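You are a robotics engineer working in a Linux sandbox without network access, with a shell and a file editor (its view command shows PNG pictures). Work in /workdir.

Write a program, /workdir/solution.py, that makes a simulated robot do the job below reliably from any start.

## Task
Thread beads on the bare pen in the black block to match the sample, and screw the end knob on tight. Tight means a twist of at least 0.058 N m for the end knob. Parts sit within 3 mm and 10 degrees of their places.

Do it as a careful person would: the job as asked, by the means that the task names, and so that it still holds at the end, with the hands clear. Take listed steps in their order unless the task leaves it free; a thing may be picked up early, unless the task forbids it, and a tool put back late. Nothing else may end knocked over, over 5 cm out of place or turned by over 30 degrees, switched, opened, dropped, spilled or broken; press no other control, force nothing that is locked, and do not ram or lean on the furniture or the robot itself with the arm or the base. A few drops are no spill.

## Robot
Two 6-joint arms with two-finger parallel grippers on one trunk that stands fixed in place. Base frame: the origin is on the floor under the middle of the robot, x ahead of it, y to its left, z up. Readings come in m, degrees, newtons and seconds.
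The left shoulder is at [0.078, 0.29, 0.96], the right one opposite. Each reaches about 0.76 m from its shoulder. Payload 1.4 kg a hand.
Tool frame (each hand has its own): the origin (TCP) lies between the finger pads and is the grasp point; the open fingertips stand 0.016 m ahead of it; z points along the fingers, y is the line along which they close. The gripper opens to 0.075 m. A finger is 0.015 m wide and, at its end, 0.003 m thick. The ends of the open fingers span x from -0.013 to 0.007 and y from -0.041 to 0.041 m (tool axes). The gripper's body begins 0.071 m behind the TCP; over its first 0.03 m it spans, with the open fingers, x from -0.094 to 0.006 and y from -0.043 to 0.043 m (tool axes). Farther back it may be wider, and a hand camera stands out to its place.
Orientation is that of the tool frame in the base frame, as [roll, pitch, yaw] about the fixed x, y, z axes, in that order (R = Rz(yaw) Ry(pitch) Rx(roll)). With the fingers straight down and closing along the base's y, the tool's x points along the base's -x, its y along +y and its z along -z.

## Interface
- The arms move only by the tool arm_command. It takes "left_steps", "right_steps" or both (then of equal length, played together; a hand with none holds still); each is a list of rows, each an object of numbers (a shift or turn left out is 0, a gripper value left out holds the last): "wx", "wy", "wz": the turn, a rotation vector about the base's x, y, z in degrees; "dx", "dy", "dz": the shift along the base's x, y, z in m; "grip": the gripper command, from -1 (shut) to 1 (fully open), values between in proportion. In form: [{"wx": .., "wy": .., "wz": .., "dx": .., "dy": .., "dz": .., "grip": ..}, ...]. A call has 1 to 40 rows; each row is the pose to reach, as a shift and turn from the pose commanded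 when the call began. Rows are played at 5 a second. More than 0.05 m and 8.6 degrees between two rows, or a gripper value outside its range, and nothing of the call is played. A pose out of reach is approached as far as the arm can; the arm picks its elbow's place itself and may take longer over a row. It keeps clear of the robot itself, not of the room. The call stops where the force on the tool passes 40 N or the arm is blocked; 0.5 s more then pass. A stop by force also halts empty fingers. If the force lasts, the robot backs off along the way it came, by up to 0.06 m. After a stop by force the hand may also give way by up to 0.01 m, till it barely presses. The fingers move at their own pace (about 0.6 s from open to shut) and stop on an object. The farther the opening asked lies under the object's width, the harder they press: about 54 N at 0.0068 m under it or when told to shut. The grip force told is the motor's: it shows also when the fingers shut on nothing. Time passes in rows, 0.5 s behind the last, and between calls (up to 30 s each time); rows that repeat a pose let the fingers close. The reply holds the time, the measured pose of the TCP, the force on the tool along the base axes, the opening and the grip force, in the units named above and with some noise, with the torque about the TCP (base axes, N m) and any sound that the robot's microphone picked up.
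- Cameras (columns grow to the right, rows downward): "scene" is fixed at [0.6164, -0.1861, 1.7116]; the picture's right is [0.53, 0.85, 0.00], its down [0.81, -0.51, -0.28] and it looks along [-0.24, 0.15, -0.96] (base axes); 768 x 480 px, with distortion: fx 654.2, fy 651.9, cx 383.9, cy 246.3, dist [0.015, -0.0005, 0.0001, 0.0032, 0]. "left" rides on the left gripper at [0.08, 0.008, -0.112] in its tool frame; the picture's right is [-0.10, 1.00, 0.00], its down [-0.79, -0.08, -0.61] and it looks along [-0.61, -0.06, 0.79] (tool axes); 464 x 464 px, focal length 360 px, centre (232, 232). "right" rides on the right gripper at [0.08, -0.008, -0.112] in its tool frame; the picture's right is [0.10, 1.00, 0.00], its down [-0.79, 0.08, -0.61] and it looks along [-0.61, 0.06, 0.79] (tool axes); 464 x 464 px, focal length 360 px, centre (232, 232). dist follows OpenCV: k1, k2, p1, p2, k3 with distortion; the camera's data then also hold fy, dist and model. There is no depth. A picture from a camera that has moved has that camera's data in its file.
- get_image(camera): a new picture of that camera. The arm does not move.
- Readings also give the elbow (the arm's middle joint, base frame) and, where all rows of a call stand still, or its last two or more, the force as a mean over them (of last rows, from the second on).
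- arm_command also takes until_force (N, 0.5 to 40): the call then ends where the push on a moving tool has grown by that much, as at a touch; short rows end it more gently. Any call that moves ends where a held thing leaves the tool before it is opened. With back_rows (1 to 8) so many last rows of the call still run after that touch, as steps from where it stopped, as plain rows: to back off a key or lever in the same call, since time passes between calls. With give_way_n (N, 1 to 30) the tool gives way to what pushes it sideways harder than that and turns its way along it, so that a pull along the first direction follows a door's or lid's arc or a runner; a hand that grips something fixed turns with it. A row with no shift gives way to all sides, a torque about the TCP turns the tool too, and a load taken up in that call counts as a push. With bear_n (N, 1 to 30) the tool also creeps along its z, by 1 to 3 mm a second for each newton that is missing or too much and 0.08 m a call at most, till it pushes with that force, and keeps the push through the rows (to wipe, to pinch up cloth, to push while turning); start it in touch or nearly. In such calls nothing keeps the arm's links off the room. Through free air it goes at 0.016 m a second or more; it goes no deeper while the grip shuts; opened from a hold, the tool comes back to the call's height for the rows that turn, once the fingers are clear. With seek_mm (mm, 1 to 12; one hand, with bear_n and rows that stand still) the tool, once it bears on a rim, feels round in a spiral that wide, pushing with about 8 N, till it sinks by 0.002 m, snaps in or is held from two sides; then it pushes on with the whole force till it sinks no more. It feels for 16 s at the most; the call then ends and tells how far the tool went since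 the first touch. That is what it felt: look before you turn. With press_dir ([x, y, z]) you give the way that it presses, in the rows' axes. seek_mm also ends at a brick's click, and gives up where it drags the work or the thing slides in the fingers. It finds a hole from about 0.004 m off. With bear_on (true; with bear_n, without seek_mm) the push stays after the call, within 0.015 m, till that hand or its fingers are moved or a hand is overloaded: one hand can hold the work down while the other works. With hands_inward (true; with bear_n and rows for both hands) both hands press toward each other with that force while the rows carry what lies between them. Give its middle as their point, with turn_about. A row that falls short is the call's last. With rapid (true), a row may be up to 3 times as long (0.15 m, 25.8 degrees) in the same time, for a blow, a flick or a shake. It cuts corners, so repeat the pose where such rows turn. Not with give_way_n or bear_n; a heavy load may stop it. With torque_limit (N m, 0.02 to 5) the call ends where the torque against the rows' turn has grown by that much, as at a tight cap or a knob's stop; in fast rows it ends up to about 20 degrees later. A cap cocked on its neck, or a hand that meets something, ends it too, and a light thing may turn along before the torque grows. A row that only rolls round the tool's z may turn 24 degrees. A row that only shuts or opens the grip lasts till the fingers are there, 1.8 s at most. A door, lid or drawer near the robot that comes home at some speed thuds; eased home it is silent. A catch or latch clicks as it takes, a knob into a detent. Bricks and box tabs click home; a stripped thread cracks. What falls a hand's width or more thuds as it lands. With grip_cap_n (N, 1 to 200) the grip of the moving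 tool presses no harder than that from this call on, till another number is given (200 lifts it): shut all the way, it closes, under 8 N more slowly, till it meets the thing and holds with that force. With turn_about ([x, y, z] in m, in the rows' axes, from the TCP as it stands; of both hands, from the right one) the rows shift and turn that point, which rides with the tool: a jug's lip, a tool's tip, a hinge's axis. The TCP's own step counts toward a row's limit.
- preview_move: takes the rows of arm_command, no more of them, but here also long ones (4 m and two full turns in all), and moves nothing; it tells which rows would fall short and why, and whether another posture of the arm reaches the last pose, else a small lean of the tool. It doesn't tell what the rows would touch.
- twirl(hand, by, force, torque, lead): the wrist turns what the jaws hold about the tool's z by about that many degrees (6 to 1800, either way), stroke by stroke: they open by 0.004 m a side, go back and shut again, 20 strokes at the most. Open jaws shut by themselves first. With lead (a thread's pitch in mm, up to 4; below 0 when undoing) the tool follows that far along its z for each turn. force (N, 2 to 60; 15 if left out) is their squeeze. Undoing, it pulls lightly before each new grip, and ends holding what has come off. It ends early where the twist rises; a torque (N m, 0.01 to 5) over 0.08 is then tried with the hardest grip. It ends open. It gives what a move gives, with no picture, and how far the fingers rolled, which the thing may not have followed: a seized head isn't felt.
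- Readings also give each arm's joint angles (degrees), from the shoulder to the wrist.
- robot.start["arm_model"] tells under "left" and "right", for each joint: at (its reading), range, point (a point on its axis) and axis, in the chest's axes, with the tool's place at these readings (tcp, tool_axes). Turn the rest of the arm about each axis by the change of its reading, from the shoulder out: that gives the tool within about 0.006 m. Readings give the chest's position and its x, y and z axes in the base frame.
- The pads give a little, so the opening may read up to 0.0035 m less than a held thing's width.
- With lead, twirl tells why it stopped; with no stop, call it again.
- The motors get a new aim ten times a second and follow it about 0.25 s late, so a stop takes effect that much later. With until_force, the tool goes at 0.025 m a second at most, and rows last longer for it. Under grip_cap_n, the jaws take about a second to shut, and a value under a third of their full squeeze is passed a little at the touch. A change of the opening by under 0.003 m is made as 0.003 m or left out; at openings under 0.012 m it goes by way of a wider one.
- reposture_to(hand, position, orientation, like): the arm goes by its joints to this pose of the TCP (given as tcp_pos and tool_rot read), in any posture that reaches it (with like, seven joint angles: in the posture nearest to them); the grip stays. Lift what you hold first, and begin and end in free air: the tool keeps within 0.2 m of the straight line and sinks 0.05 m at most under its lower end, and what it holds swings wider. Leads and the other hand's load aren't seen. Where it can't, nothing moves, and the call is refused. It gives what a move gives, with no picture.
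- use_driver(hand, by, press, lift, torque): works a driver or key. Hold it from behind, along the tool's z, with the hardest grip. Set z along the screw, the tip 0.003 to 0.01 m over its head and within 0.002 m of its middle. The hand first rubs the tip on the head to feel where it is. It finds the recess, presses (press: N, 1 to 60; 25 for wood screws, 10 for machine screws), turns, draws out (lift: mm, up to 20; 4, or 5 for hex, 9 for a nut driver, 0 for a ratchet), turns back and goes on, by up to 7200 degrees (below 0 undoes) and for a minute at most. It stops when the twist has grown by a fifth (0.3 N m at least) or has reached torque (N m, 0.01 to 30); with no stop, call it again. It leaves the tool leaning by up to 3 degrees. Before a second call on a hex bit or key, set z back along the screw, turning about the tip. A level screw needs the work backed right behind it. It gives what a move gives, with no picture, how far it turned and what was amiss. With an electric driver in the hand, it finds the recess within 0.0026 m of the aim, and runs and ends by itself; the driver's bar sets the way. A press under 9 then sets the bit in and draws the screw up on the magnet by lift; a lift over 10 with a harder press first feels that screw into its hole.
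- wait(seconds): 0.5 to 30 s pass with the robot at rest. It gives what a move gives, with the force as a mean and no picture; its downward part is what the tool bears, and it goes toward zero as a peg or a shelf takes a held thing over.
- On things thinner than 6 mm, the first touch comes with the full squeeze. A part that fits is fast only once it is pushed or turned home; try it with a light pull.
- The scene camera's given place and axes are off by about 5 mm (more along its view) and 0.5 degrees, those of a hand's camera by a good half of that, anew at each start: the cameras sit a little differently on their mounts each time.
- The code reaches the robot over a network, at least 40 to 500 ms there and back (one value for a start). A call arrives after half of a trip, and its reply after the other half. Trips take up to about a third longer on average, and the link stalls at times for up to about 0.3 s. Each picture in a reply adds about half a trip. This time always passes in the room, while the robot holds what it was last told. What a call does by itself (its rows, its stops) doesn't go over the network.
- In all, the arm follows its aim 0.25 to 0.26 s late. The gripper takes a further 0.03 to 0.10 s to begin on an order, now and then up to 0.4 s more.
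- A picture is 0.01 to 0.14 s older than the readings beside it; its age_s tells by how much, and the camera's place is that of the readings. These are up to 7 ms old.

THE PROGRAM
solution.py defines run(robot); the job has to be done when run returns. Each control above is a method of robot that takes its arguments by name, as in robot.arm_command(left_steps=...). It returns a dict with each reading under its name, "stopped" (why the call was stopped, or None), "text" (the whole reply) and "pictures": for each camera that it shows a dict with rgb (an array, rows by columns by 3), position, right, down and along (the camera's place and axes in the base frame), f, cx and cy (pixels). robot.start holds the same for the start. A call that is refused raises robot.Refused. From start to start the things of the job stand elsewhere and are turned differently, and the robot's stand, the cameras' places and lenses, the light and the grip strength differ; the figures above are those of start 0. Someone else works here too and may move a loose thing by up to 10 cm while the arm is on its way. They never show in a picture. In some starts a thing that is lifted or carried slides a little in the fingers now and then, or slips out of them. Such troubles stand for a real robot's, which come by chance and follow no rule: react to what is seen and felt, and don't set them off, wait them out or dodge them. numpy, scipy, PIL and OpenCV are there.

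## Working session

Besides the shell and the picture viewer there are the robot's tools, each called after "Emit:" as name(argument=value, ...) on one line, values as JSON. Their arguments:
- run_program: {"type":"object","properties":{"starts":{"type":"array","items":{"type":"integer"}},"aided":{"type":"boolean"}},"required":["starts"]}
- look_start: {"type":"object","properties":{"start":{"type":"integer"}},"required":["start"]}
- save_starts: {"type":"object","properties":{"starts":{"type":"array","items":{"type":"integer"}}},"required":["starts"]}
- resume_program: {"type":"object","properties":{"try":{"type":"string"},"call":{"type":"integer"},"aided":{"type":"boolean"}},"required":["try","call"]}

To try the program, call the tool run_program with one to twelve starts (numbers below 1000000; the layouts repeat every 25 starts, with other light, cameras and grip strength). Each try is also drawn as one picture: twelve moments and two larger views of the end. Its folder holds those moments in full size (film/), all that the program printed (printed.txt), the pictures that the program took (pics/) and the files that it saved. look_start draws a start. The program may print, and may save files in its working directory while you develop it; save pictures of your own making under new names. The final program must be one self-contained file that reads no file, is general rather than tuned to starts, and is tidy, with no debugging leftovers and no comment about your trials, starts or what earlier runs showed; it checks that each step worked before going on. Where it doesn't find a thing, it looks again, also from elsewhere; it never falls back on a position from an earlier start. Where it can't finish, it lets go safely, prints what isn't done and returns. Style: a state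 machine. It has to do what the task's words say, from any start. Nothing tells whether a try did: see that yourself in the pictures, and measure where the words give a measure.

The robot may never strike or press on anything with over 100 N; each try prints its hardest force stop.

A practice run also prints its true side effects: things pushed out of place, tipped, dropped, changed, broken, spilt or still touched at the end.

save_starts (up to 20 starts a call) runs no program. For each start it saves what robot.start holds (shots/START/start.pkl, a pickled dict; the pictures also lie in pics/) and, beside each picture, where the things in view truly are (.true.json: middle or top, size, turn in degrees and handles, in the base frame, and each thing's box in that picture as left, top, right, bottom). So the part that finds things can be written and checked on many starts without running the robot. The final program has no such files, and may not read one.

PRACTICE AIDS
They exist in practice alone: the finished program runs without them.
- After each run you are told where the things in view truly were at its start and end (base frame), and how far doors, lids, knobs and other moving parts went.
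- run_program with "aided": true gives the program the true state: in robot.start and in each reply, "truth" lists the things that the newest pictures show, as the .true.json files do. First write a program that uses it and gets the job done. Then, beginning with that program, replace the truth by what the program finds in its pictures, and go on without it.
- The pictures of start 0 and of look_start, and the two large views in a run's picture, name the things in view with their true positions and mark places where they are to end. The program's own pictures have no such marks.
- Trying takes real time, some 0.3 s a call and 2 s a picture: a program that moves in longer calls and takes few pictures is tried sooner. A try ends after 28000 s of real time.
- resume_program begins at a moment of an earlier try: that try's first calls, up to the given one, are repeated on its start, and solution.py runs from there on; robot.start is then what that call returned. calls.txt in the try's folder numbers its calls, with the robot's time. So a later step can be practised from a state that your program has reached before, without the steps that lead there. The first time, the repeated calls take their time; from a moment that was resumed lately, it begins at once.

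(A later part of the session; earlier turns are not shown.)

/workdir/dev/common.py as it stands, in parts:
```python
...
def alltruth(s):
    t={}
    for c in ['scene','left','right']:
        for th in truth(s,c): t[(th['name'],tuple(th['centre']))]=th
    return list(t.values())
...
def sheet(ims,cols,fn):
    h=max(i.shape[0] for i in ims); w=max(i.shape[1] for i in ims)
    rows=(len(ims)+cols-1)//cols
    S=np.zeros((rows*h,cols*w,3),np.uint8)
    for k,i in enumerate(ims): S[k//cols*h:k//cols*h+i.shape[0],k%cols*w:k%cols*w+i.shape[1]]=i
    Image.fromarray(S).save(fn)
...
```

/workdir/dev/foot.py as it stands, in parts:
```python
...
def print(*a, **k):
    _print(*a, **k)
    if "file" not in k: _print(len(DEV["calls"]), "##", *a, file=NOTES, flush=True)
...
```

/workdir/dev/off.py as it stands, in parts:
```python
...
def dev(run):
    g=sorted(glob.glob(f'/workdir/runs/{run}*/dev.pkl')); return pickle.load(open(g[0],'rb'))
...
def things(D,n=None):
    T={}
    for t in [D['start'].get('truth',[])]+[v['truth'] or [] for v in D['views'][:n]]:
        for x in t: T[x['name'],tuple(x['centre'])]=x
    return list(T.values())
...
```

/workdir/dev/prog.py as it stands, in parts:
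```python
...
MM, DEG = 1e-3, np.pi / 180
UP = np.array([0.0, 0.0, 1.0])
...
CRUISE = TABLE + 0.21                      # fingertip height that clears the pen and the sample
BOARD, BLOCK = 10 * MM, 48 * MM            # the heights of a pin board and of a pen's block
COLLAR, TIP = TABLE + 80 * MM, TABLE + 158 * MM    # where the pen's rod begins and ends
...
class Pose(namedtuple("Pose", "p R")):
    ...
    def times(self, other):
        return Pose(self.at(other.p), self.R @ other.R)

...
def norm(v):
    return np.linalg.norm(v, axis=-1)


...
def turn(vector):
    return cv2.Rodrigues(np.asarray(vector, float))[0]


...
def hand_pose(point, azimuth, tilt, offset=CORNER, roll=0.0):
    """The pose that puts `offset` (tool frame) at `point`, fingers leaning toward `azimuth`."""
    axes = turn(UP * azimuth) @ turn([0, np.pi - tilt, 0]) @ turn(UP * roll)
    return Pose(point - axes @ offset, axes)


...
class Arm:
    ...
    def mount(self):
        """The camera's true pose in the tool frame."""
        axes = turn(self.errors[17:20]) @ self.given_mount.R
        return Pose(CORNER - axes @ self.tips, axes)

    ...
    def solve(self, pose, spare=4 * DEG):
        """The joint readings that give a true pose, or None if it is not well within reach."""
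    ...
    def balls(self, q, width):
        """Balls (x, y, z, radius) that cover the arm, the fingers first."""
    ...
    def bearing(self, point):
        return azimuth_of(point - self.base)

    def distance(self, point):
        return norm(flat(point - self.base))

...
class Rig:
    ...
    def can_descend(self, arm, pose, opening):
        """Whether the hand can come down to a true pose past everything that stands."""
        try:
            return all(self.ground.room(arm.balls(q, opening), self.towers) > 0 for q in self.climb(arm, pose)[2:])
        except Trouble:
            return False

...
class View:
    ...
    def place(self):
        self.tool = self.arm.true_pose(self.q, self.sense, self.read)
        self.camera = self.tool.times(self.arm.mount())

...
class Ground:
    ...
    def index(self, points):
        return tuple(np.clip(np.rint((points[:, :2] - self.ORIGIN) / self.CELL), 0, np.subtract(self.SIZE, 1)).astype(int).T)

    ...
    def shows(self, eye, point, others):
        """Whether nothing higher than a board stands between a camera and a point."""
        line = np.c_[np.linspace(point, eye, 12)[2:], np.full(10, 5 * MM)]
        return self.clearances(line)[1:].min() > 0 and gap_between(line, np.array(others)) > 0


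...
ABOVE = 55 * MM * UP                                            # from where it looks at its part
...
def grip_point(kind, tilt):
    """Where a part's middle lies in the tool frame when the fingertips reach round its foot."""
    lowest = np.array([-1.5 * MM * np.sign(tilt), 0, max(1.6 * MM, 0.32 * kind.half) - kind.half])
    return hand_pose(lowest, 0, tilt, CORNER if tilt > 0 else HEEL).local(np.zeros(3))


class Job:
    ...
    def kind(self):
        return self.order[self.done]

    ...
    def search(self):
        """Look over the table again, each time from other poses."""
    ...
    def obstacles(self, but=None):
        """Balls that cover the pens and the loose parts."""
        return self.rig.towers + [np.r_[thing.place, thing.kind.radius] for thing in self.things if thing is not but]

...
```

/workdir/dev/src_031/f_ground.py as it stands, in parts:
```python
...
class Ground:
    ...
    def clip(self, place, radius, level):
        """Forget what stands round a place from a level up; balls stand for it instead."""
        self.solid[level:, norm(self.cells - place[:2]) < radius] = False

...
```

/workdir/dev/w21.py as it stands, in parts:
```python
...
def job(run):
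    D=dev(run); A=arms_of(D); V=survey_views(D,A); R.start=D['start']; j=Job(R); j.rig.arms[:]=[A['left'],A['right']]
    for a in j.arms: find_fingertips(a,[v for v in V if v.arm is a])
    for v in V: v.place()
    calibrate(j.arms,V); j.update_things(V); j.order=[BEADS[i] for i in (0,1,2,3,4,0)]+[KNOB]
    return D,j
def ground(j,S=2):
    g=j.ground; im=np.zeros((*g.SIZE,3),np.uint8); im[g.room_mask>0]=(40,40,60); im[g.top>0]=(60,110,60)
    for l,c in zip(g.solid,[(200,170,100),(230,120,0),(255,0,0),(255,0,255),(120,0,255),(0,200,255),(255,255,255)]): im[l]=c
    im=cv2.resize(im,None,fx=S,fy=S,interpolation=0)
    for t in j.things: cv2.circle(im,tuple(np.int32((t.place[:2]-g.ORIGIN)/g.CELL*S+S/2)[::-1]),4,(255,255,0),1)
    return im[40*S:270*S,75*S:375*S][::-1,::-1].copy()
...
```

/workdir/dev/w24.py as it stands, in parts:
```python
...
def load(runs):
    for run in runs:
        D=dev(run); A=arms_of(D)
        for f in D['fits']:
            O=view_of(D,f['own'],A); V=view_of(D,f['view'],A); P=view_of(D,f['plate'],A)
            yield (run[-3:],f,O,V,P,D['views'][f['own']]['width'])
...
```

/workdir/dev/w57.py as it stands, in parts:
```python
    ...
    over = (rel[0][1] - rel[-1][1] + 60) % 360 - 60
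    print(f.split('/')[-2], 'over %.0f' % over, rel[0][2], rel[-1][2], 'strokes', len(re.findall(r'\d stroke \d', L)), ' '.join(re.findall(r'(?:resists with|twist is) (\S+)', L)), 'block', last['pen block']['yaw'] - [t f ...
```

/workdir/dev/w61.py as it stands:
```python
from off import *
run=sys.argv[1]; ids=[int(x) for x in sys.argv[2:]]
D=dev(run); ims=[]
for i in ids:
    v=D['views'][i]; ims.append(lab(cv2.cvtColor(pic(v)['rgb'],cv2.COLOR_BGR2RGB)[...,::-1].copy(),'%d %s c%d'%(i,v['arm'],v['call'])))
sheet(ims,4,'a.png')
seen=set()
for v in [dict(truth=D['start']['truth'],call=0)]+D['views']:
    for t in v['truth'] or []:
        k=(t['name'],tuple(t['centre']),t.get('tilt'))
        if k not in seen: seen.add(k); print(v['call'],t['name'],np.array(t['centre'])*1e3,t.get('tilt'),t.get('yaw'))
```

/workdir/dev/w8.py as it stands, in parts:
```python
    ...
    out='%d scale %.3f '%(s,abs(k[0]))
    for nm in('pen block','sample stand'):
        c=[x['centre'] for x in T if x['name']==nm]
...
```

View /workdir/dev/a.png

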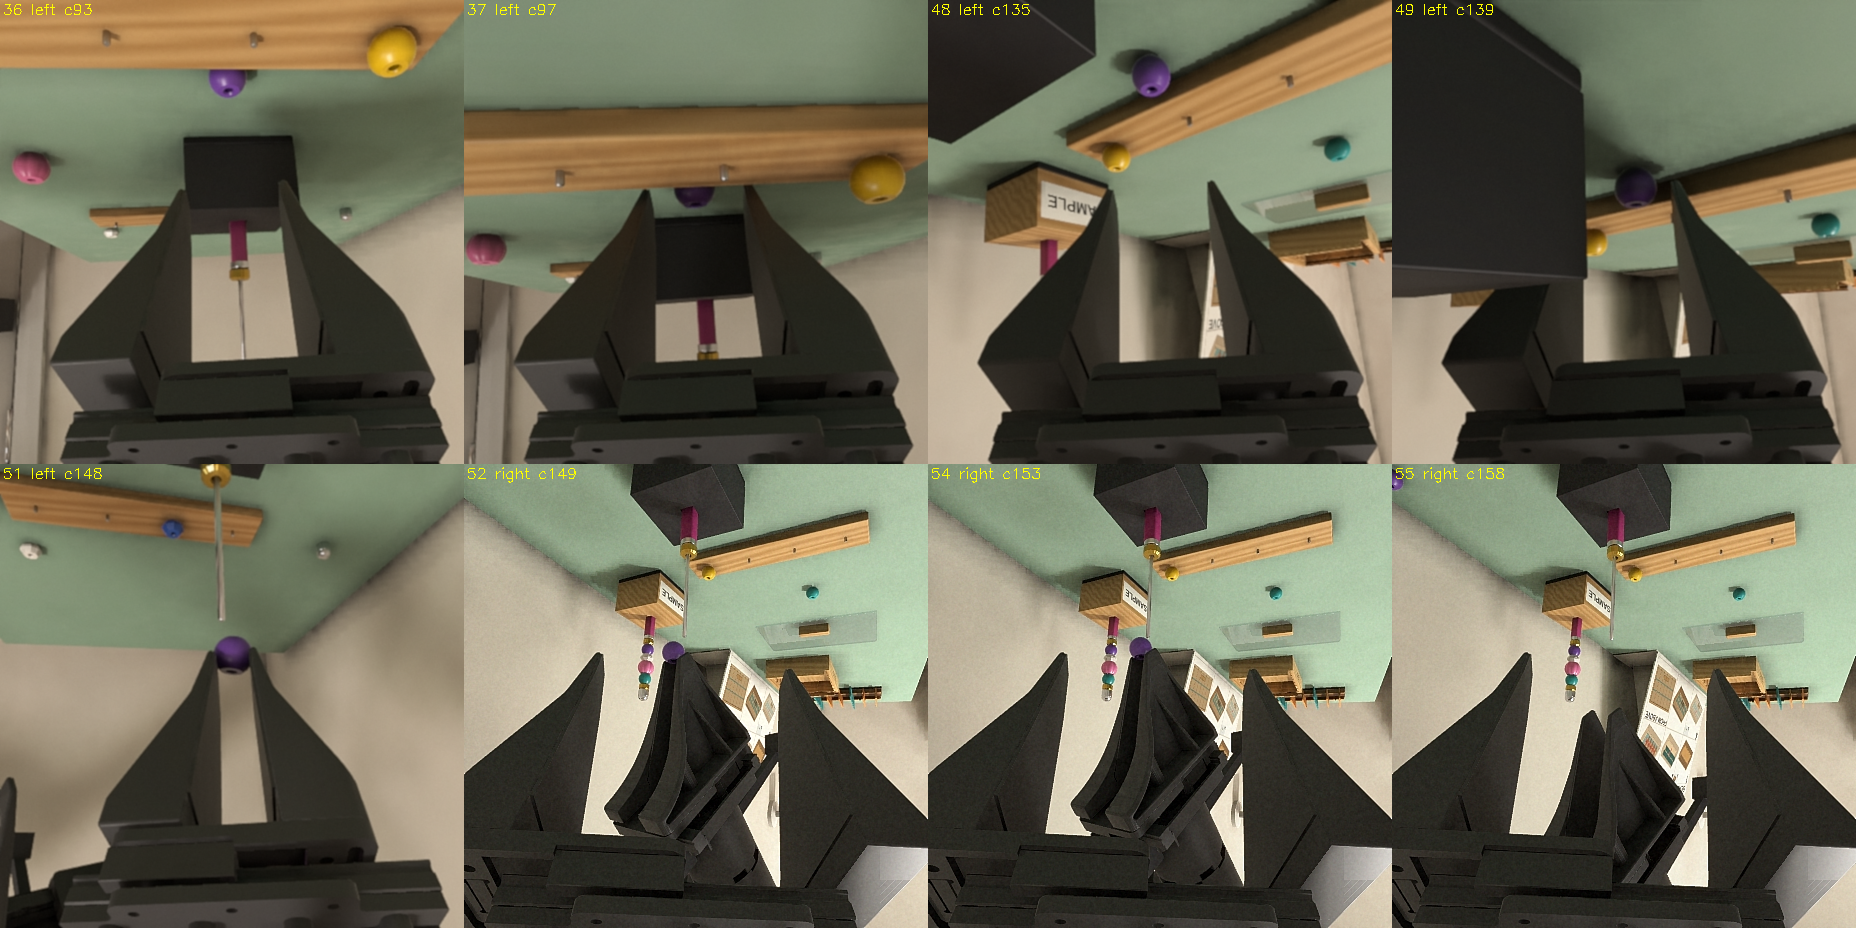

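```bash
cd /workdir/dev && tail -32 ../runs/048_start317/notes.txt | grep -v '^[0-9]*     ' ; python3 w61.py 048_start317 0 | grep -v 'bare pen'; cat > w62.py <<'E'
from w21 import *
ims=[]
for run,c in [('048_start323',(0.548,0.211)),('048_start317',(0.62,0.054))]:
    D,j=job(run); g=j.ground
    i0,j0=g.index(np.array([[*c,0]])); i0,j0=i0[0],j0[0]; r=35; S=8
    im=np.zeros((*g.SIZE,3),np.uint8); im[g.top>0]=(60,110,60)
    for l,col in zip(g.solid,[(200,170,100),(230,120,0),(255,0,0),(255,0,255),(120,0,255),(0,200,255),(255,255,255)]): im[l]=col
    w=np.uint8(np.clip(128+g.wood*12,0,255))[...,None].repeat(3,2)
    for a in (im,w):
        a=cv2.resize(a[i0-r:i0+r,j0-r:j0+r],None,fx=S,fy=S,interpolation=0)
        def px(p): return tuple(np.int32(((np.array(p[:2])-g.ORIGIN)/g.CELL-[i0-r,j0-r])*S+S/2)[::-1].tolist())
        for t in j.things: cv2.circle(a,px(t.place),int(t.kind.radius/g.CELL*S),(255,255,0),1)
        for t in things(D,26):
            if t['name'] in('pin board','pen block','sample stand'):
                y=np.radians(t['yaw']); s=np.array(t['size'][:2])/2; Rr=turn(UP*y)[:2,:2]
                pts=[px(np.array(t['centre'][:2])+Rr@(s*k)) for k in [(1,1),(1,-1),(-1,-1),(-1,1)]]
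                cv2.polylines(a,[np.array(pts)],True,(0,255,255),1); print(t['name'],t['centre'],t['size'],t['yaw'])
        ims.append(a[::-1,::-1].copy())
    print([(t.kind.name,t.place*1e3) for t in j.things], j.pen*1e3)
sheet(ims,2,'a.png')
E
python3 w62.py
```

```text
208    68 part [-0.6 -0.2  0.5] [-1.3 -0.3  0.9] 0.90 0.90
208   seated 64 pink [-2.1 -0.5  0.5] 0.93
208    68 rod -2.7 0.100
208   seated 67 pink [-1.5  0.9 -0.1] 0.99
208    67 rod 2.7 0.077
208   miss 0.27 [-1.5  2.7  7.2]
209   sunk [ -2.6   2.4 -12.1]
213   seated 69 teal [-2.  -0.5 -1.2] 0.80
213 ## the teal is on the rod
213 ## rake: the gold is out of reach
240 ## rake: the gold is out of reach
266 ## rake: the gold is out of reach
292 ## rake: the gold is out of reach
319   chose [642.3  51.1 744. ] right 35.0 54.0 24.800000000000004
322   sight 110 gold [645.   53.8 744. ] 1.00 0.37 [-4.3  3.8]
331 ## pick: the fingertips meet something at another height than the part's foot
358 ## rake: the gold is out of reach
386 ## rake: the gold is out of reach
412 ## rake: the gold is out of reach
417 ## not done: threading the gold, threading the knob, tightening the knob, the check against the sample
417 ## calls 417 views 141 real 484 cpu 47 rss 295 (-1, -1) (-1, -1)
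0 gold spacer bead [494. 131. 744.] 0 -143.0
0 purple round bead [620. 134. 747.] 0 -54.0
0 white faceted bead [448.  77. 745.] 0 -22.0
0 pink melon bead [469. 274. 748.] 0 37.0
0 teal round bead [522. -98. 747.] 180 75.0
0 gold spacer bead [645.  54. 744.] 0 49.0
0 end knob [ 491. -191.  748.] 0 -168.0
0 pin board [547. -60. 747.] 0 -93.0
0 sliding lid [516. 462. 749.] 0 0.0
0 blue faceted bead [573. -61. 755.] 0 -93.0
0 pen block [561.  60. 764.] 0 -90.0
3 pin board [529. 190. 747.] 0 -90.0
5 yellow round bead [607. 190. 757.] 0 -90.0
19 sample stand [724. 227. 823.] 0 -70.0
19 wooden bead case [576. 680. 761.] 0 -90.0
62 case leaflet [741. 700. 889.] 0 -90.0
79 gold spacer bead [560.  61. 940.] 1 163.0
81 gold spacer bead [561.  62. 910.] 1 163.0
87 gold spacer bead [561.  60. 910.] 1 163.0
93 gold spacer bead [560.  60. 824.] 1 163.0
108 purple round bead [560.  62. 933.] 1 -93.0
110 purple round bead [560.  59. 913.] 1 -93.0
113 purple round bead [559.  59. 911.] 1 -93.0
119 gold spacer bead [559.  60. 824.] 1 163.0
119 purple round bead [559.  60. 835.] 1 -93.0
134 white faceted bead [560.  61. 939.] 1 -58.0
136 white faceted bead [560.  62. 910.] 1 -58.0
145 white faceted bead [558.  59. 910.] 1 -57.0
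148 white faceted bead [559.  59. 909.] 1 -57.0
154 white faceted bead [560.  60. 847.] 1 -57.0
169 pink melon bead [561.  60. 936.] 1 -26.0
171 pink melon bead [561.  58. 914.] 1 -26.0
176 pink melon bead [559.  60. 912.] 1 -26.0
182 pink melon bead [559.  60. 860.] 1 -26.0
197 teal round bead [559.  58. 932.] 178 57.0
201 teal round bead [559.  59. 911.] 178 57.0
207 teal round bead [558.  61. 914.] 179 58.0
213 white faceted bead [560.  61. 847.] 1 -57.0
213 teal round bead [559.  60. 876.] 179 57.0
339 gold spacer bead [559.  61. 824.] 1 163.0
339 purple round bead [559.  61. 835.] 1 -93.0
339 white faceted bead [559.  61. 847.] 1 -57.0
339 pink melon bead [559.  61. 860.] 1 -26.0
339 teal round bead [558.  61. 876.] 179 57.0
339 pen block [560.  61. 764.] 0 -90.0
341 pin board [545. -61. 747.] 0 -94.0
341 blue faceted bead [571. -64. 755.] 0 -94.0
pin board [0.529, 0.24, 0.747] [0.04, 0.2, 0.015] -90.0
pin board [0.529, -0.02, 0.747] [0.04, 0.2, 0.015] -90.0
pen block [0.561, 0.11, 0.764] [0.07, 0.07, 0.048] -90.0
sample stand [0.706, 0.274, 0.823] [0.07, 0.07, 0.167] -88.0
pin board [0.529, 0.24, 0.747] [0.04, 0.2, 0.015] -90.0
pin board [0.529, -0.02, 0.747] [0.04, 0.2, 0.015] -90.0
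pen block [0.561, 0.11, 0.764] [0.07, 0.07, 0.048] -90.0
sample stand [0.706, 0.274, 0.823] [0.07, 0.07, 0.167] -88.0
[('purple', array([545.35, 212.04, 747.  ])), ('blue', array([552.18, -19.26, 755.  ])), ('pink', array([425.19, 121.36, 748.5 ])), ('yellow', array([604.72, 240.78, 757.  ])), ('gold', array([464.62, 161.56, 744.  ])), ('teal', array([497.19, 352.34, 747.  ])), ('gold', array([582.59,  43.83, 744.  ])), ('white', array([428.88, -86.  , 745.  ])), ('knob', array([705.14, -35.76, 747.5 ]))] [558.68 110.62 802.  ]
pin board [0.547, -0.06, 0.747] [0.04, 0.2, 0.015] -93.0
pen block [0.561, 0.06, 0.764] [0.07, 0.07, 0.048] -90.0
pin board [0.529, 0.19, 0.747] [0.04, 0.2, 0.015] -90.0
sample stand [0.724, 0.227, 0.823] [0.07, 0.07, 0.167] -70.0
pin board [0.547, -0.06, 0.747] [0.04, 0.2, 0.015] -93.0
pen block [0.561, 0.06, 0.764] [0.07, 0.07, 0.048] -90.0
pin board [0.529, 0.19, 0.747] [0.04, 0.2, 0.015] -90.0
sample stand [0.724, 0.227, 0.823] [0.07, 0.07, 0.167] -70.0
[('teal', array([ 518.31, -100.21,  747.  ])), ('blue', array([569.72, -64.01, 755.  ])), ('yellow', array([605.29, 187.1 , 757.  ])), ('gold', array([492.35, 128.46, 744.  ])), ('white', array([445.61,  75.24, 745.  ])), ('purple', array([617.57, 130.75, 747.  ])), ('pink', array([467.28, 271.04, 748.5 ])), ('gold', array([642.  ,  51.18, 744.  ])), ('knob', array([ 488.8 , -193.58,  747.5 ]))] [558.69  57.46 802.  ]
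```

View /workdir/dev/a.png

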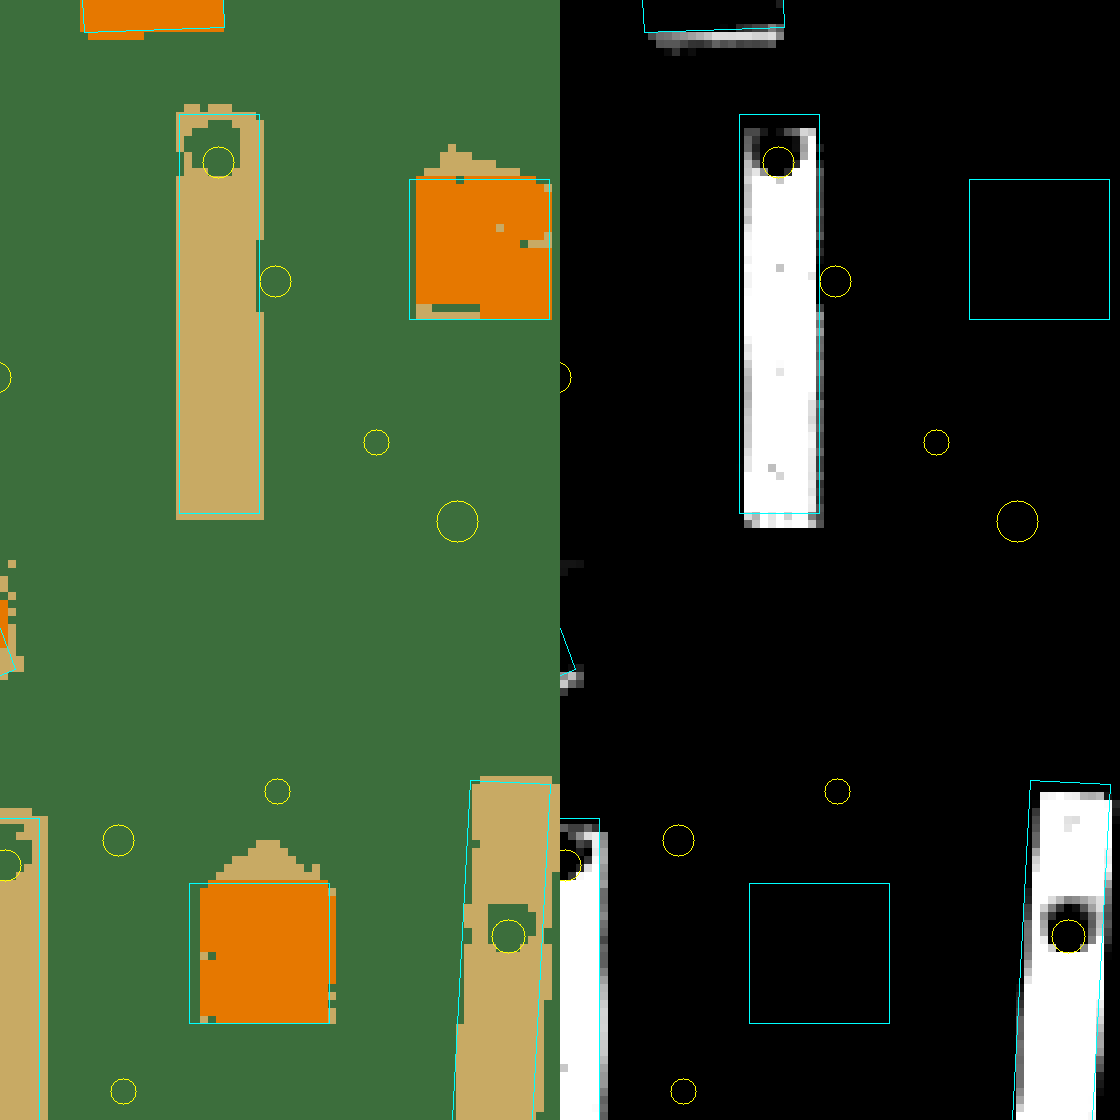

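```bash
cd /workdir/dev && cat > w63.py <<'E'
from off import *
import re,os,json
from collections import defaultdict
L=defaultdict(dict)
for d in sorted(glob.glob('/workdir/shots/*')):
    s=int(d.split('/')[-1])
    from common import alltruth
    try: T=alltruth(s)
    except Exception: continue
    L[s%25][s]={(t['name'].split()[0],round(t['centre'][0]*1e3),round(t['centre'][1]*1e3)) for t in T if 'bead' in t['name'] and 'case' not in t['name'] or 'knob' in t['name'] or 'block' in t['name']}
for d in sorted(glob.glob('/workdir/runs/0[34]*')):
    s=int(d.split('start')[-1])
    if s%25 not in (17,23) or not os.path.exists(d+'/dev.pkl'): continue
    D=pickle.load(open(d+'/dev.pkl','rb'))
    if not D['start'].get('truth'): continue
    L[s%25][d[-12:]]={(t['name'].split()[0],round(t['centre'][0]*1e3),round(t['centre'][1]*1e3)) for t in things(D,20) if 'bead' in t['name'] and 'case' not in t['name'] or 'knob' in t['name'] or 'block' in t['name']}
for l in (17,23):
    for s,v in L[l].items(): print(l,s,sorted(v))
E
python3 w63.py
cat > w64.py <<'E'
import glob,re,numpy as np
from collections import defaultdict
S=defaultdict(list); T=[]; P=defaultdict(list)
for f in sorted(glob.glob('/workdir/runs/04[0-8]*/notes.txt')+glob.glob('/workdir/runs/03[5-9]*/notes.txt')):
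    kind=None; last=None; z=None
    for l in open(f):
        m=re.search(r'sight \d+ (\w+) \[(.*?)\] ([\d.]+) ([\d.]+) \[(.*?)\]',l)
        if m:
            kind=m[1]
            if last is not None: T.append((last,f[-22:-10],kind,float(m[3]),m[5],z)); last=None
            continue
        m=re.search(r'touch (\S+) (\S+)',l)
        if m: last=float(m[2]); z=float(m[1])
        m=re.search(r'part \[(.*?)\] \[(.*?)\] ([\d.]+) ([\d.]+)',l)
        if m: S[kind].append((float(m[4]),float(m[3]),f[-22:-10])); P[kind].append(np.linalg.norm(np.array(m[2].split(),float)))
t=np.array([x[0] for x in T]); print(len(t),np.percentile(t,[0,1,5,25,50,75,95,99,100]))
for x in sorted(T)[:6]+sorted(T)[-22:]: print(x)
for k,v in S.items():
    a=np.array([x[0] for x in v]); print(k,len(a),np.percentile(a,[0,1,5,25,50]).round(2),np.percentile(P[k],[50,95,99,100]).round(1),sorted(v)[:5])
E
python3 w64.py
```

```text
17 1017 [('blue', 573, -61), ('end', 491, -191), ('gold', 494, 131), ('gold', 645, 54), ('pen', 561, 60), ('pink', 469, 274), ('purple', 620, 134), ('teal', 522, -98), ('white', 448, 77), ('yellow', 607, 190)]
17 17 [('blue', 573, -61), ('end', 491, -191), ('gold', 494, 131), ('gold', 645, 54), ('pen', 561, 60), ('pink', 469, 273), ('purple', 620, 134), ('teal', 522, -98), ('white', 448, 77)]
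17 42 [('blue', 573, -61), ('end', 491, -191), ('gold', 494, 131), ('gold', 645, 54), ('pen', 561, 60), ('pink', 469, 273), ('purple', 620, 134), ('teal', 522, -98), ('white', 448, 77), ('yellow', 607, 190)]
17 67 [('blue', 573, -61), ('end', 491, -191), ('gold', 494, 131), ('gold', 645, 54), ('pen', 561, 60), ('pink', 469, 273), ('purple', 620, 134), ('teal', 522, -98), ('white', 448, 77)]
17 035_start142 [('blue', 573, -61), ('end', 491, -191), ('gold', 494, 131), ('gold', 645, 54), ('pen', 561, 60), ('pink', 469, 274), ('purple', 620, 134), ('teal', 522, -98), ('white', 448, 77), ('yellow', 607, 190)]
17 048_start317 [('blue', 573, -61), ('end', 491, -191), ('gold', 494, 131), ('gold', 645, 54), ('pen', 561, 60), ('pink', 469, 274), ('purple', 620, 134), ('teal', 522, -98), ('white', 448, 77), ('yellow', 607, 190)]
23 23 [('blue', 555, -20), ('end', 705, -36), ('gold', 467, 161), ('gold', 586, 43), ('pen', 561, 110), ('pink', 428, 121), ('purple', 548, 212), ('teal', 500, 353), ('white', 431, -87), ('yellow', 607, 240)]
23 48 [('blue', 555, -20), ('end', 705, -36), ('gold', 467, 161), ('gold', 586, 43), ('pen', 561, 110), ('pink', 428, 121), ('purple', 548, 211), ('teal', 500, 353), ('white', 431, -87), ('yellow', 607, 240)]
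23 031_start123 [('blue', 555, -20), ('end', 705, -36), ('gold', 467, 161), ('gold', 586, 43), ('pen', 561, 110), ('pink', 428, 121), ('purple', 548, 212), ('teal', 500, 353), ('white', 431, -87), ('yellow', 607, 240)]
23 032_start123 [('blue', 555, -20), ('end', 705, -36), ('gold', 467, 161), ('gold', 586, 43), ('pen', 561, 110), ('pink', 428, 121), ('purple', 548, 212), ('teal', 500, 353), ('white', 431, -87), ('yellow', 607, 240)]
23 035_start148 [('blue', 555, -20), ('end', 705, -36), ('gold', 467, 161), ('gold', 586, 43), ('pen', 561, 110), ('pink', 428, 121), ('purple', 548, 212), ('teal', 500, 353), ('white', 431, -87), ('yellow', 607, 240)]
23 048_start323 [('blue', 555, -20), ('end', 705, -36), ('gold', 467, 161), ('gold', 586, 43), ('pen', 561, 110), ('pink', 428, 121), ('purple', 548, 211), ('teal', 500, 353), ('white', 431, -87), ('yellow', 607, 240)]
471 [736.6  737.18 738.   739.1  739.9  740.7  743.85 745.67 749.9 ]
(736.6, '045_start206', 'gold', 0.91, '-2.  -2.6', 0.11)
(736.8, '048_start335', 'gold', 0.97, '-4.6 -4.6', 0.16)
(736.9, '045_start239', 'white', 0.91, '-2.8 -3. ', 0.05)
(736.9, '045_start240', 'purple', 1.0, '-0.5 -2.7', 0.1)
(736.9, '048_start322', 'pink', 1.0, '-0.7 -2.5', 0.11)
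(737.3, '045_start240', 'knob', 0.5, ' 1.7 -6.3', 0.09)
(744.3, '035_start137', 'gold', 1.0, '-0.7  1.5', 0.1)
(744.3, '038_start110', 'gold', 0.86, ' 3.6 14.3', 0.32)
(744.3, '048_start323', 'purple', 0.44, '  2.1 -10.3', 0.13)
(744.5, '038_start135', 'gold', 0.47, ' 0.1 17.3', 0.62)
(744.6, '035_start135', 'gold', 0.88, '-3.  -8.6', 0.04)
(744.7, '035_start135', 'gold', 0.92, ' 4.3 -5.1', 0.21)
(744.8, '035_start135', 'gold', 0.91, ' 1.5 -6.2', 0.13)
(744.9, '035_start110', 'gold', 0.77, '  0.5 -10.2', -0.41)
(744.9, '035_start110', 'gold', 0.84, '-1.6 -5. ', -0.36)
(744.9, '035_start110', 'gold', 0.91, ' 3.4 -4.8', 0.18)
(744.9, '039_start110', 'gold', 0.53, '-10.2  12.1', 0.09)
(744.9, '043_start135', 'gold', 0.36, '-4.2 22.4', 0.52)
(745.0, '035_start135', 'gold', 0.8, '-1.8 -4.1', -0.15)
(745.0, '039_start135', 'gold', 1.0, '-3.2 11.6', 0.81)
(745.0, '039_start160', 'gold', 0.47, '-13.6   8.5', 0.09)
(745.2, '038_start160', 'gold', 0.81, ' 5.1 12.7', 0.11)
(745.4, '045_start260', 'gold', 1.0, '-2.6  9.3', 0.68)
(746.3, '043_start210', 'gold', 1.0, '-16.1   8.3', 0.25)
(746.5, '039_start185', 'gold', 0.62, '-9.2 11.7', 0.24)
(749.3, '048_start312', 'white', 0.89, ' 0.2 -1.5', 0.17)
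(749.5, '035_start137', 'white', 0.91, '-0.7 -1.5', 0.14)
(749.9, '043_start145', 'gold', 0.88, '-0.5 -3.5', 0.14)
gold 303 [0.67 0.75 0.79 0.83 0.86] [0.7 2.1 2.7 3.3] [(0.67, 0.93, '043_start133'), (0.72, 0.94, '045_start235'), (0.72, 1.0, '045_start235'), (0.75, 0.93, '043_start133'), (0.76, 0.98, '035_start110')]
purple 164 [0.3  0.61 0.8  0.86 0.89] [0.6 1.2 1.4 1.5] [(0.3, 1.0, '048_start323'), (0.32, 0.94, '048_start323'), (0.78, 0.91, '048_start319'), (0.79, 0.66, '045_start260'), (0.79, 0.76, '045_start260')]
white 159 [0.26 0.29 0.49 0.7  0.78] [0.6 1.6 2.7 3.2] [(0.26, 0.93, '035_start148'), (0.26, 0.95, '035_start148'), (0.32, 0.79, '045_start260'), (0.42, 0.96, '039_start160'), (0.43, 0.88, '043_start139')]
pink 153 [0.29 0.3  0.6  0.9  0.94] [0.6 1.6 2.4 2.6] [(0.29, 0.82, '048_start324'), (0.29, 0.83, '043_start149'), (0.31, 0.83, '048_start324'), (0.33, 0.81, '048_start324'), (0.35, 0.75, '043_start149')]
teal 171 [0.79 0.8  0.82 0.85 0.89] [0.6 1.4 2.4 3.2] [(0.79, 0.86, '043_start139'), (0.8, 0.84, '043_start139'), (0.8, 0.84, '043_start139'), (0.8, 0.88, '043_start139'), (0.81, 0.88, '043_start139')]
knob 164 [0.59 0.63 0.74 0.85 0.89] [0.7 1.6 2.7 2.9] [(0.59, 0.91, '035_start134'), (0.62, 0.96, '035_start137'), (0.64, 0.96, '035_start126'), (0.66, 0.93, '039_start130'), (0.69, 0.96, '035_start137')]
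```

```bash
cd /workdir && ls runs | grep -E 'start(117|142|123|148)$'; for r in runs/03*_start142 runs/03*_start117 runs/04*_start117 runs/04*_start142; do echo $r; grep -A14 -E 'chose \[6[34]' $r/notes.txt | head -24; done 2>/dev/null; for r in runs/03*_start123 runs/03*_start148 runs/04*_start148 runs/04*_start123; do echo $r; grep -A10 -E 'chose \[5[45].\.. 2' $r/notes.txt | head -14; done 2>/dev/null
```

```text
021_start117
021_start123
031_start123
032_start123
035_start142
035_start148
runs/035_start142
217   chose [640.7  51.6 744. ] -20.0 left -29.999999999999996 40.0 24.800000000000004
220   sight 74 gold [640.1  50.8 744. ] 1.00 0.24 [-2.1 -0.2]
221     land [ 0.5  1.9 -2.9] [1.4 1.6 0. ]
222     land [-1.3  0.8  0. ] [-1.3  0.8  0. ]
223     touch 0.33 741.4 [-4.1, 1.4, 3.0]
224     touch 0.72 741.5 [-6.6, 2.6, 3.6]
225     touch 0.62 742.1 [6.8, -1.2, 3.6]
226     touch 0.52 741.9 [1.9, -0.6, 4.5]
227     touch 0.56 741.6 [-4.3, 1.5, 4.6]
228     touch 0.08 740.9 [-3.7, 2.5, 3.6]
229   sight 75 gold [638.2  50.9 742.1] 1.00 0.88 [-2.4 -3.9]
230     land [-1.3 -0.2 -3. ] [-0.3 -0.5  0. ]
231     land [-1.2 -1.2 -1.5] [-0.7 -1.4  0. ]
232     land [ 0.4 -0.1 -2.1] [ 1.1 -0.3  0. ]
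233     land [-1.1  0.7 -1.5] [-0.6  0.5  0. ]
runs/03*_start117
runs/04*_start117
runs/04*_start142
runs/031_start123
runs/032_start123
95   chose [545.8 212.6 747. ] left -80.0 35.0 37.8
98   sight 36 purple [545.4 211.8 747. ] 0.72 0.26 [-0.7  1.3]
99     land [-0.1  1.7 -1.5] [0.5 1.6 0. ]
100     land [ 0.4 -0.4  0.3] [ 0.2 -0.4  0. ]
101     touch 0.30 741.3 [-3.5, -0.8, 2.5]
102     touch 0.03 740.8 [1.4, 0.3, 2.6]
103   sight 37 purple [545.3 216.8 747.8] 0.66 1.44 [-1.2 -3.9]
104     land [-0.1  0.7 -2. ] [0.8 0.6 0. ]
105     land [-0.9  0.  -0.7] [-0.6  0.   0. ]
107   thread -39.99999999999999 -130.20696586350743 2.4099868237003474 0.31000261210383545
111     land [ 0.2  1.3 -1.7] [0.3 1.3 0. ]
runs/035_start148
90   chose [546.4 212.4 747. ] 0.0 left -80.0 35.0 37.8
93   sight 36 purple [546.2 209.7 747. ] 0.73 0.27 [0.3 4.5]
94     land [ 0.3 -0.7 -0.8] [ 0.6 -0.7  0. ]
95     land [ 0.2 -0.8  1. ] [-0.2 -0.8  0. ]
96     touch 0.24 740.5 [-3.7, -0.7, 2.8]
97   sight 37 purple [546.5 214.8 747.5] 0.64 0.88 [-0.5 -4.9]
98     land [-0.8 -1.5 -1.1] [-0.3 -1.6  0. ]
99     land [-0.4  0.8  0.5] [-0.6  0.8  0. ]
101   thread -39.99999999999999 -130.19212136766214 2.4299990812831718 0.31403822286798205
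105     land [ 0.7 -0.   0. ] [ 0.7 -0.   0. ]
107    40 part [-0.6  0.2  0.1] [-1.1  0.4  0.5] 0.85 0.88
runs/04*_start148
runs/04*_start123
```

```bash
cd /workdir/dev && cat > w65.py <<'E'
from w21 import *
run,kname,x,y=sys.argv[1],sys.argv[2],float(sys.argv[3]),float(sys.argv[4]); keep=sys.argv[5:]
D,j=job(run)
t=min(j.things,key=lambda t:norm(t.place[:2]*1e3-[x,y])); j.things=[u for u in j.things if u is t or u.kind.name in keep]
others=j.obstacles(but=t)
for arm in j.arms:
    print(arm.name,arm.distance(t.place),arm.bearing(t.place)/DEG)
    sw=range(-120,121,10); print('   ',' '.join('%5d'%s for s in sw))
    for tilt in (-30,-20,-10,0.1,10,20,25,30,35,40,45,48,51,54):
        row=[]
        for s in sw:
            pose=hand_pose(t.place,arm.bearing(t.place)+s*DEG,tilt*DEG,grip_point(t.kind,tilt*DEG)); q=arm.solve(pose,2*DEG)
            if q is None: row.append('    .'); continue
            room=j.ground.room(arm.balls(q,2*t.kind.radius+11*MM),others)
            sh=j.ground.shows(pose.times(arm.mount()).p+ABOVE,t.place,others)
            cd=j.rig.can_descend(arm,pose,2*t.kind.radius+11*MM) if room>0 else True
            row.append('%3d%s%s'%(round(room*1e3),' ' if sh else 'h',' ' if cd else 'd'))
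        print('%3d'%tilt,' '.join(row))
E
python3 w65.py 048_start317 gold 645 54 blue yellow knob; python3 w65.py 048_start323 purple 548 211 blue yellow knob pink gold teal white
```

```text
left 0.6331420781572556 -23.140910685992754
     -120  -110  -100   -90   -80   -70   -60   -50   -40   -30   -20   -10     0    10    20    30    40    50    60    70    80    90   100   110   120
-30     .     .     .     .     .     .     .     .     .     .     .     .     .     .     .     .     .     .     .     .     .     .     .     .     .
-20     .     .     .     .     .     .     .     .     .     .     .     .     .     .     .     .     .     .     .     .     .     .     .     .     .
-10     .     .     .     .     .     .     .     .     .     .     .     .     .     .     .     .     .     .     .     .     .     .     .     .     .
  0     .     .     .     .     .     .     .     .     .     .     .     .     .     .     .     .     .     .     .     .     .     .     .     .     .
 10     .     .     .     .     .     .     .     .     .     .     .     .     .     .     .     .     .     .     .     .     .     .     .     .     .
 20     .     .     .     .     .     .     .     .     .     .     .     .     .     .     .     .     .     .     .     .     .     .     .     .     .
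 25     .     .     .     .     .     .     .     .     .     .     .     .     .     .     .     .     .     .     .     .     .     .     .     .     .
 30     .     .     .     .     .     .     .     .     .     .     .     .     .     .     .     .     .     .     .     .     .     .     .     .     .
 35     .     .     .     .     .     .     .     .     .     .  -1    -3    -6h  -12h  -14h      .     .     .     .     .     .     .     .     .     .
 40     .     .     .     .     .     .     .     .     .  -3    -5   -10h  -14h  -20h  -23h  -19h      .     .     .     .     .     .     .     .     .
 45     .     .     .     .     .     .     .     .  -6    -7    -7   -15h  -19h  -30h  -34h  -27h  -17h      .     .     .     .     .     .     .     .
 48     .     .     .     .     .     .     .     .  -8    -9    -9   -17h  -21h  -34h  -41h  -31h  -20h      .     .     .     .     .     .     .     .
 51     .     .     .     .     .     .     .  -5   -12   -12   -12   -19h  -24h  -35h  -44h  -31h  -24h  -16h      .     .     .     .     .     .     .
 54     .     .     .     .     .     .     .  -9   -14   -14   -14   -18h  -27h  -33h  -40h  -29h  -27h  -15h      .     .     .     .     .     .     .
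right 0.6799145555523247 31.09808727210051
     -120  -110  -100   -90   -80   -70   -60   -50   -40   -30   -20   -10     0    10    20    30    40    50    60    70    80    90   100   110   120
-30     .     .     .     .     .     .     .     .     .     .     .     .     .     .     .     .     .     .     .     .     .     .     .     .     .
-20     .     .     .     .     .     .     .     .     .     .     .     .     .     .     .     .     .     .     .     .     .     .     .     .     .
-10     .     .     .     .     .     .     .     .     .     .     .     .     .     .     .     .     .     .     .     .     .     .     .     .     .
  0     .     .     .     .     .     .     .     .     .     .     .     .     .     .     .     .     .     .     .     .     .     .     .     .     .
 10     .     .     .     .     .     .     .     .     .     .     .     .     .     .     .     .     .     .     .     .     .     .     .     .     .
 20     .     .     .     .     .     .     .     .     .     .     .     .     .     .     .     .     .     .     .     .     .     .     .     .     .
 25     .     .     .     .     .     .     .     .     .     .     .     .     .     .     .     .     .     .     .     .     .     .     .     .     .
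 30     .     .     .     .     .     .     .     .     .     .     .     .     .     .     .     .     .     .     .     .     .     .     .     .     .
 35     .     .     .     .     .     .     .     .     .     .     .     .     .     .     .     .     .     .     .     .     .     .     .     .     .
 40     .     .     .     .     .     .     .     .     .     .     .     .     .     .     .     .     .     .     .     .     .     .     .     .     .
 45     .     .     .     .     .     .     .     .     .     .     . -17h  -10    -7       .     .     .     .     .     .     .     .     .     .     .
 48     .     .     .     .     .     .     .     .     .     . -25h  -19h  -10    -9    -9       .     .     .     .     .     .     .     .     .     .
 51     .     .     .     .     .     .     .     .     . -39h  -25h  -22h  -12   -12   -12    -9       .     .     .     .     .     .     .     .     .
 54     .     .     .     .     .     .     .     .     . -37h  -23h  -23h  -14   -14   -14    -6       .     .     .     .     .     .     .     .     .
left 0.49323411739378253 -10.261380770866298
     -120  -110  -100   -90   -80   -70   -60   -50   -40   -30   -20   -10     0    10    20    30    40    50    60    70    80    90   100   110   120
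-30  -3   -10   -14   -27       .     .     .     .     .     .     .     .     .     .     .     .     .     .     .     .     .  -4    -4    -4    -4  
-20  -4    -2   -10   -23   -29       .     .     .     .     .     .     .     .     .     .     .     .     .     .     .  -4    -4    -4    -4    -4  
-10  -4    -4   -11   -22   -13   -18       .     .     .     .     .     .     .     .     .     .     .     .  -4    -4    -4    -4    -4     1    -4  
  0   1    -4   -10   -16    -7   -11   -12   -15    -4    -4    -4       .     .     .  -4    -4    -4    -4    -4    -4    -4    -4    -4   -10       .
 10     .   1     1     1     5     5     5     1    -4    -4    -4    -4    -4    -4    -4    -4    -4    -4    -4    -4    -4    -4    -4   -19h      .
 20     .  -4    -4     1     5     5     1    -4    -4    -4    -4    -4    -4    -4    -4    -4    -4    -4    -2    -4    -2    -2    -6   -12h      .
 25     .  -4     1     1     1     4     1    -4    -4    -4    -4    -4    -4    -4    -4    -4    -4    -4    -2    -4    -2    -1    -9       .     .
 30     .     .   1    -4     1     1     1    -4    -4    -4    -4    -4    -4    -4    -4    -4    -4    -4    -4    -2    -2    -1    -5       .     .
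 35     .     .  -4    -4     1     1    -4    -4    -4    -4    -4    -4    -4    -4    -4    -4    -4    -2    -4    -2    -2     0    -9       .     .
 40     .     .  -4    -4    -4     1    -4    -4    -4    -4    -4    -4    -4    -4    -4    -4    -4    -4    -4    -2     0    -7   -16       .     .
 45     .     .     .  -4    -4     1    -4    -4    -4    -4    -4    -4    -4    -4    -4    -4    -4    -4    -2    -2     2   -12       .     .     .
 48     .     .     .  -4    -4    -4    -4    -4    -4    -4    -4    -4    -4    -4    -4    -4    -4    -4    -2    -2    -1   -12       .     .     .
 51     .     .     .  -4    -4    -4    -4    -4    -4    -4    -4    -4    -4    -4    -4    -4    -4    -5    -2    -2    -4   -14       .     .     .
 54     .     .     .  -4    -4    -4    -6    -4    -4    -4    -4    -4    -4    -4    -4    -4    -4   -11    -2    -2    -6   -16       .     .     .
right 0.70557977107586 46.53850459970931
     -120  -110  -100   -90   -80   -70   -60   -50   -40   -30   -20   -10     0    10    20    30    40    50    60    70    80    90   100   110   120
-30     .     .     .     .     .     .     .     .     .     .     .     .     .     .     .     .     .     .     .     .     .     .     .     .     .
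-20     .     .     .     .     .     .     .     .     .     .     .     .     .     .     .     .     .     .     .     .     .     .     .     .     .
-10     .     .     .     .     .     .     .     .     .     .     .     .     .     .     .     .     .     .     .     .     .     .     .     .     .
  0     .     .     .     .     .     .     .     .     .     .     .     .     .     .     .     .     .     .     .     .     .     .     .     .     .
 10     .     .     .     .     .     .     .     .     .     .     .     .     .     .     .     .     .     .     .     .     .     .     .     .     .
 20     .     .     .     .     .     .     .     .     .     .     .     .     .     .     .     .     .     .     .     .     .     .     .     .     .
 25     .     .     .     .     .     .     .     .     .     .     .     .     .     .     .     .     .     .     .     .     .     .     .     .     .
 30     .     .     .     .     .     .     .     .     .     .     .     .     .     .     .     .     .     .     .     .     .     .     .     .     .
 35     .     .     .     .     .     .     .     .     .     .     .     .     .     .     .     .     .     .     .     .     .     .     .     .     .
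 40     .     .     .     .     .     .     .     .     .     .     .     .     .     .     .     .     .     .     .     .     .     .     .     .     .
 45     .     .     .     .     .     .     .     .     .     .     .     .     .     .     .     .     .     .     .     .     .     .     .     .     .
 48     .     .     .     .     .     .     .     .     .     .     .     .     .     .     .     .     .     .     .     .     .     .     .     .     .
 51     .     .     .     .     .     .     .     .     .     .     .     .     .     .     .     .     .     .     .     .     .     .     .     .     .
 54     .     .     .     .     .     .     .     .     .     .     .     .  -2       .     .     .     .     .     .     .     .     .     .     .     .
```

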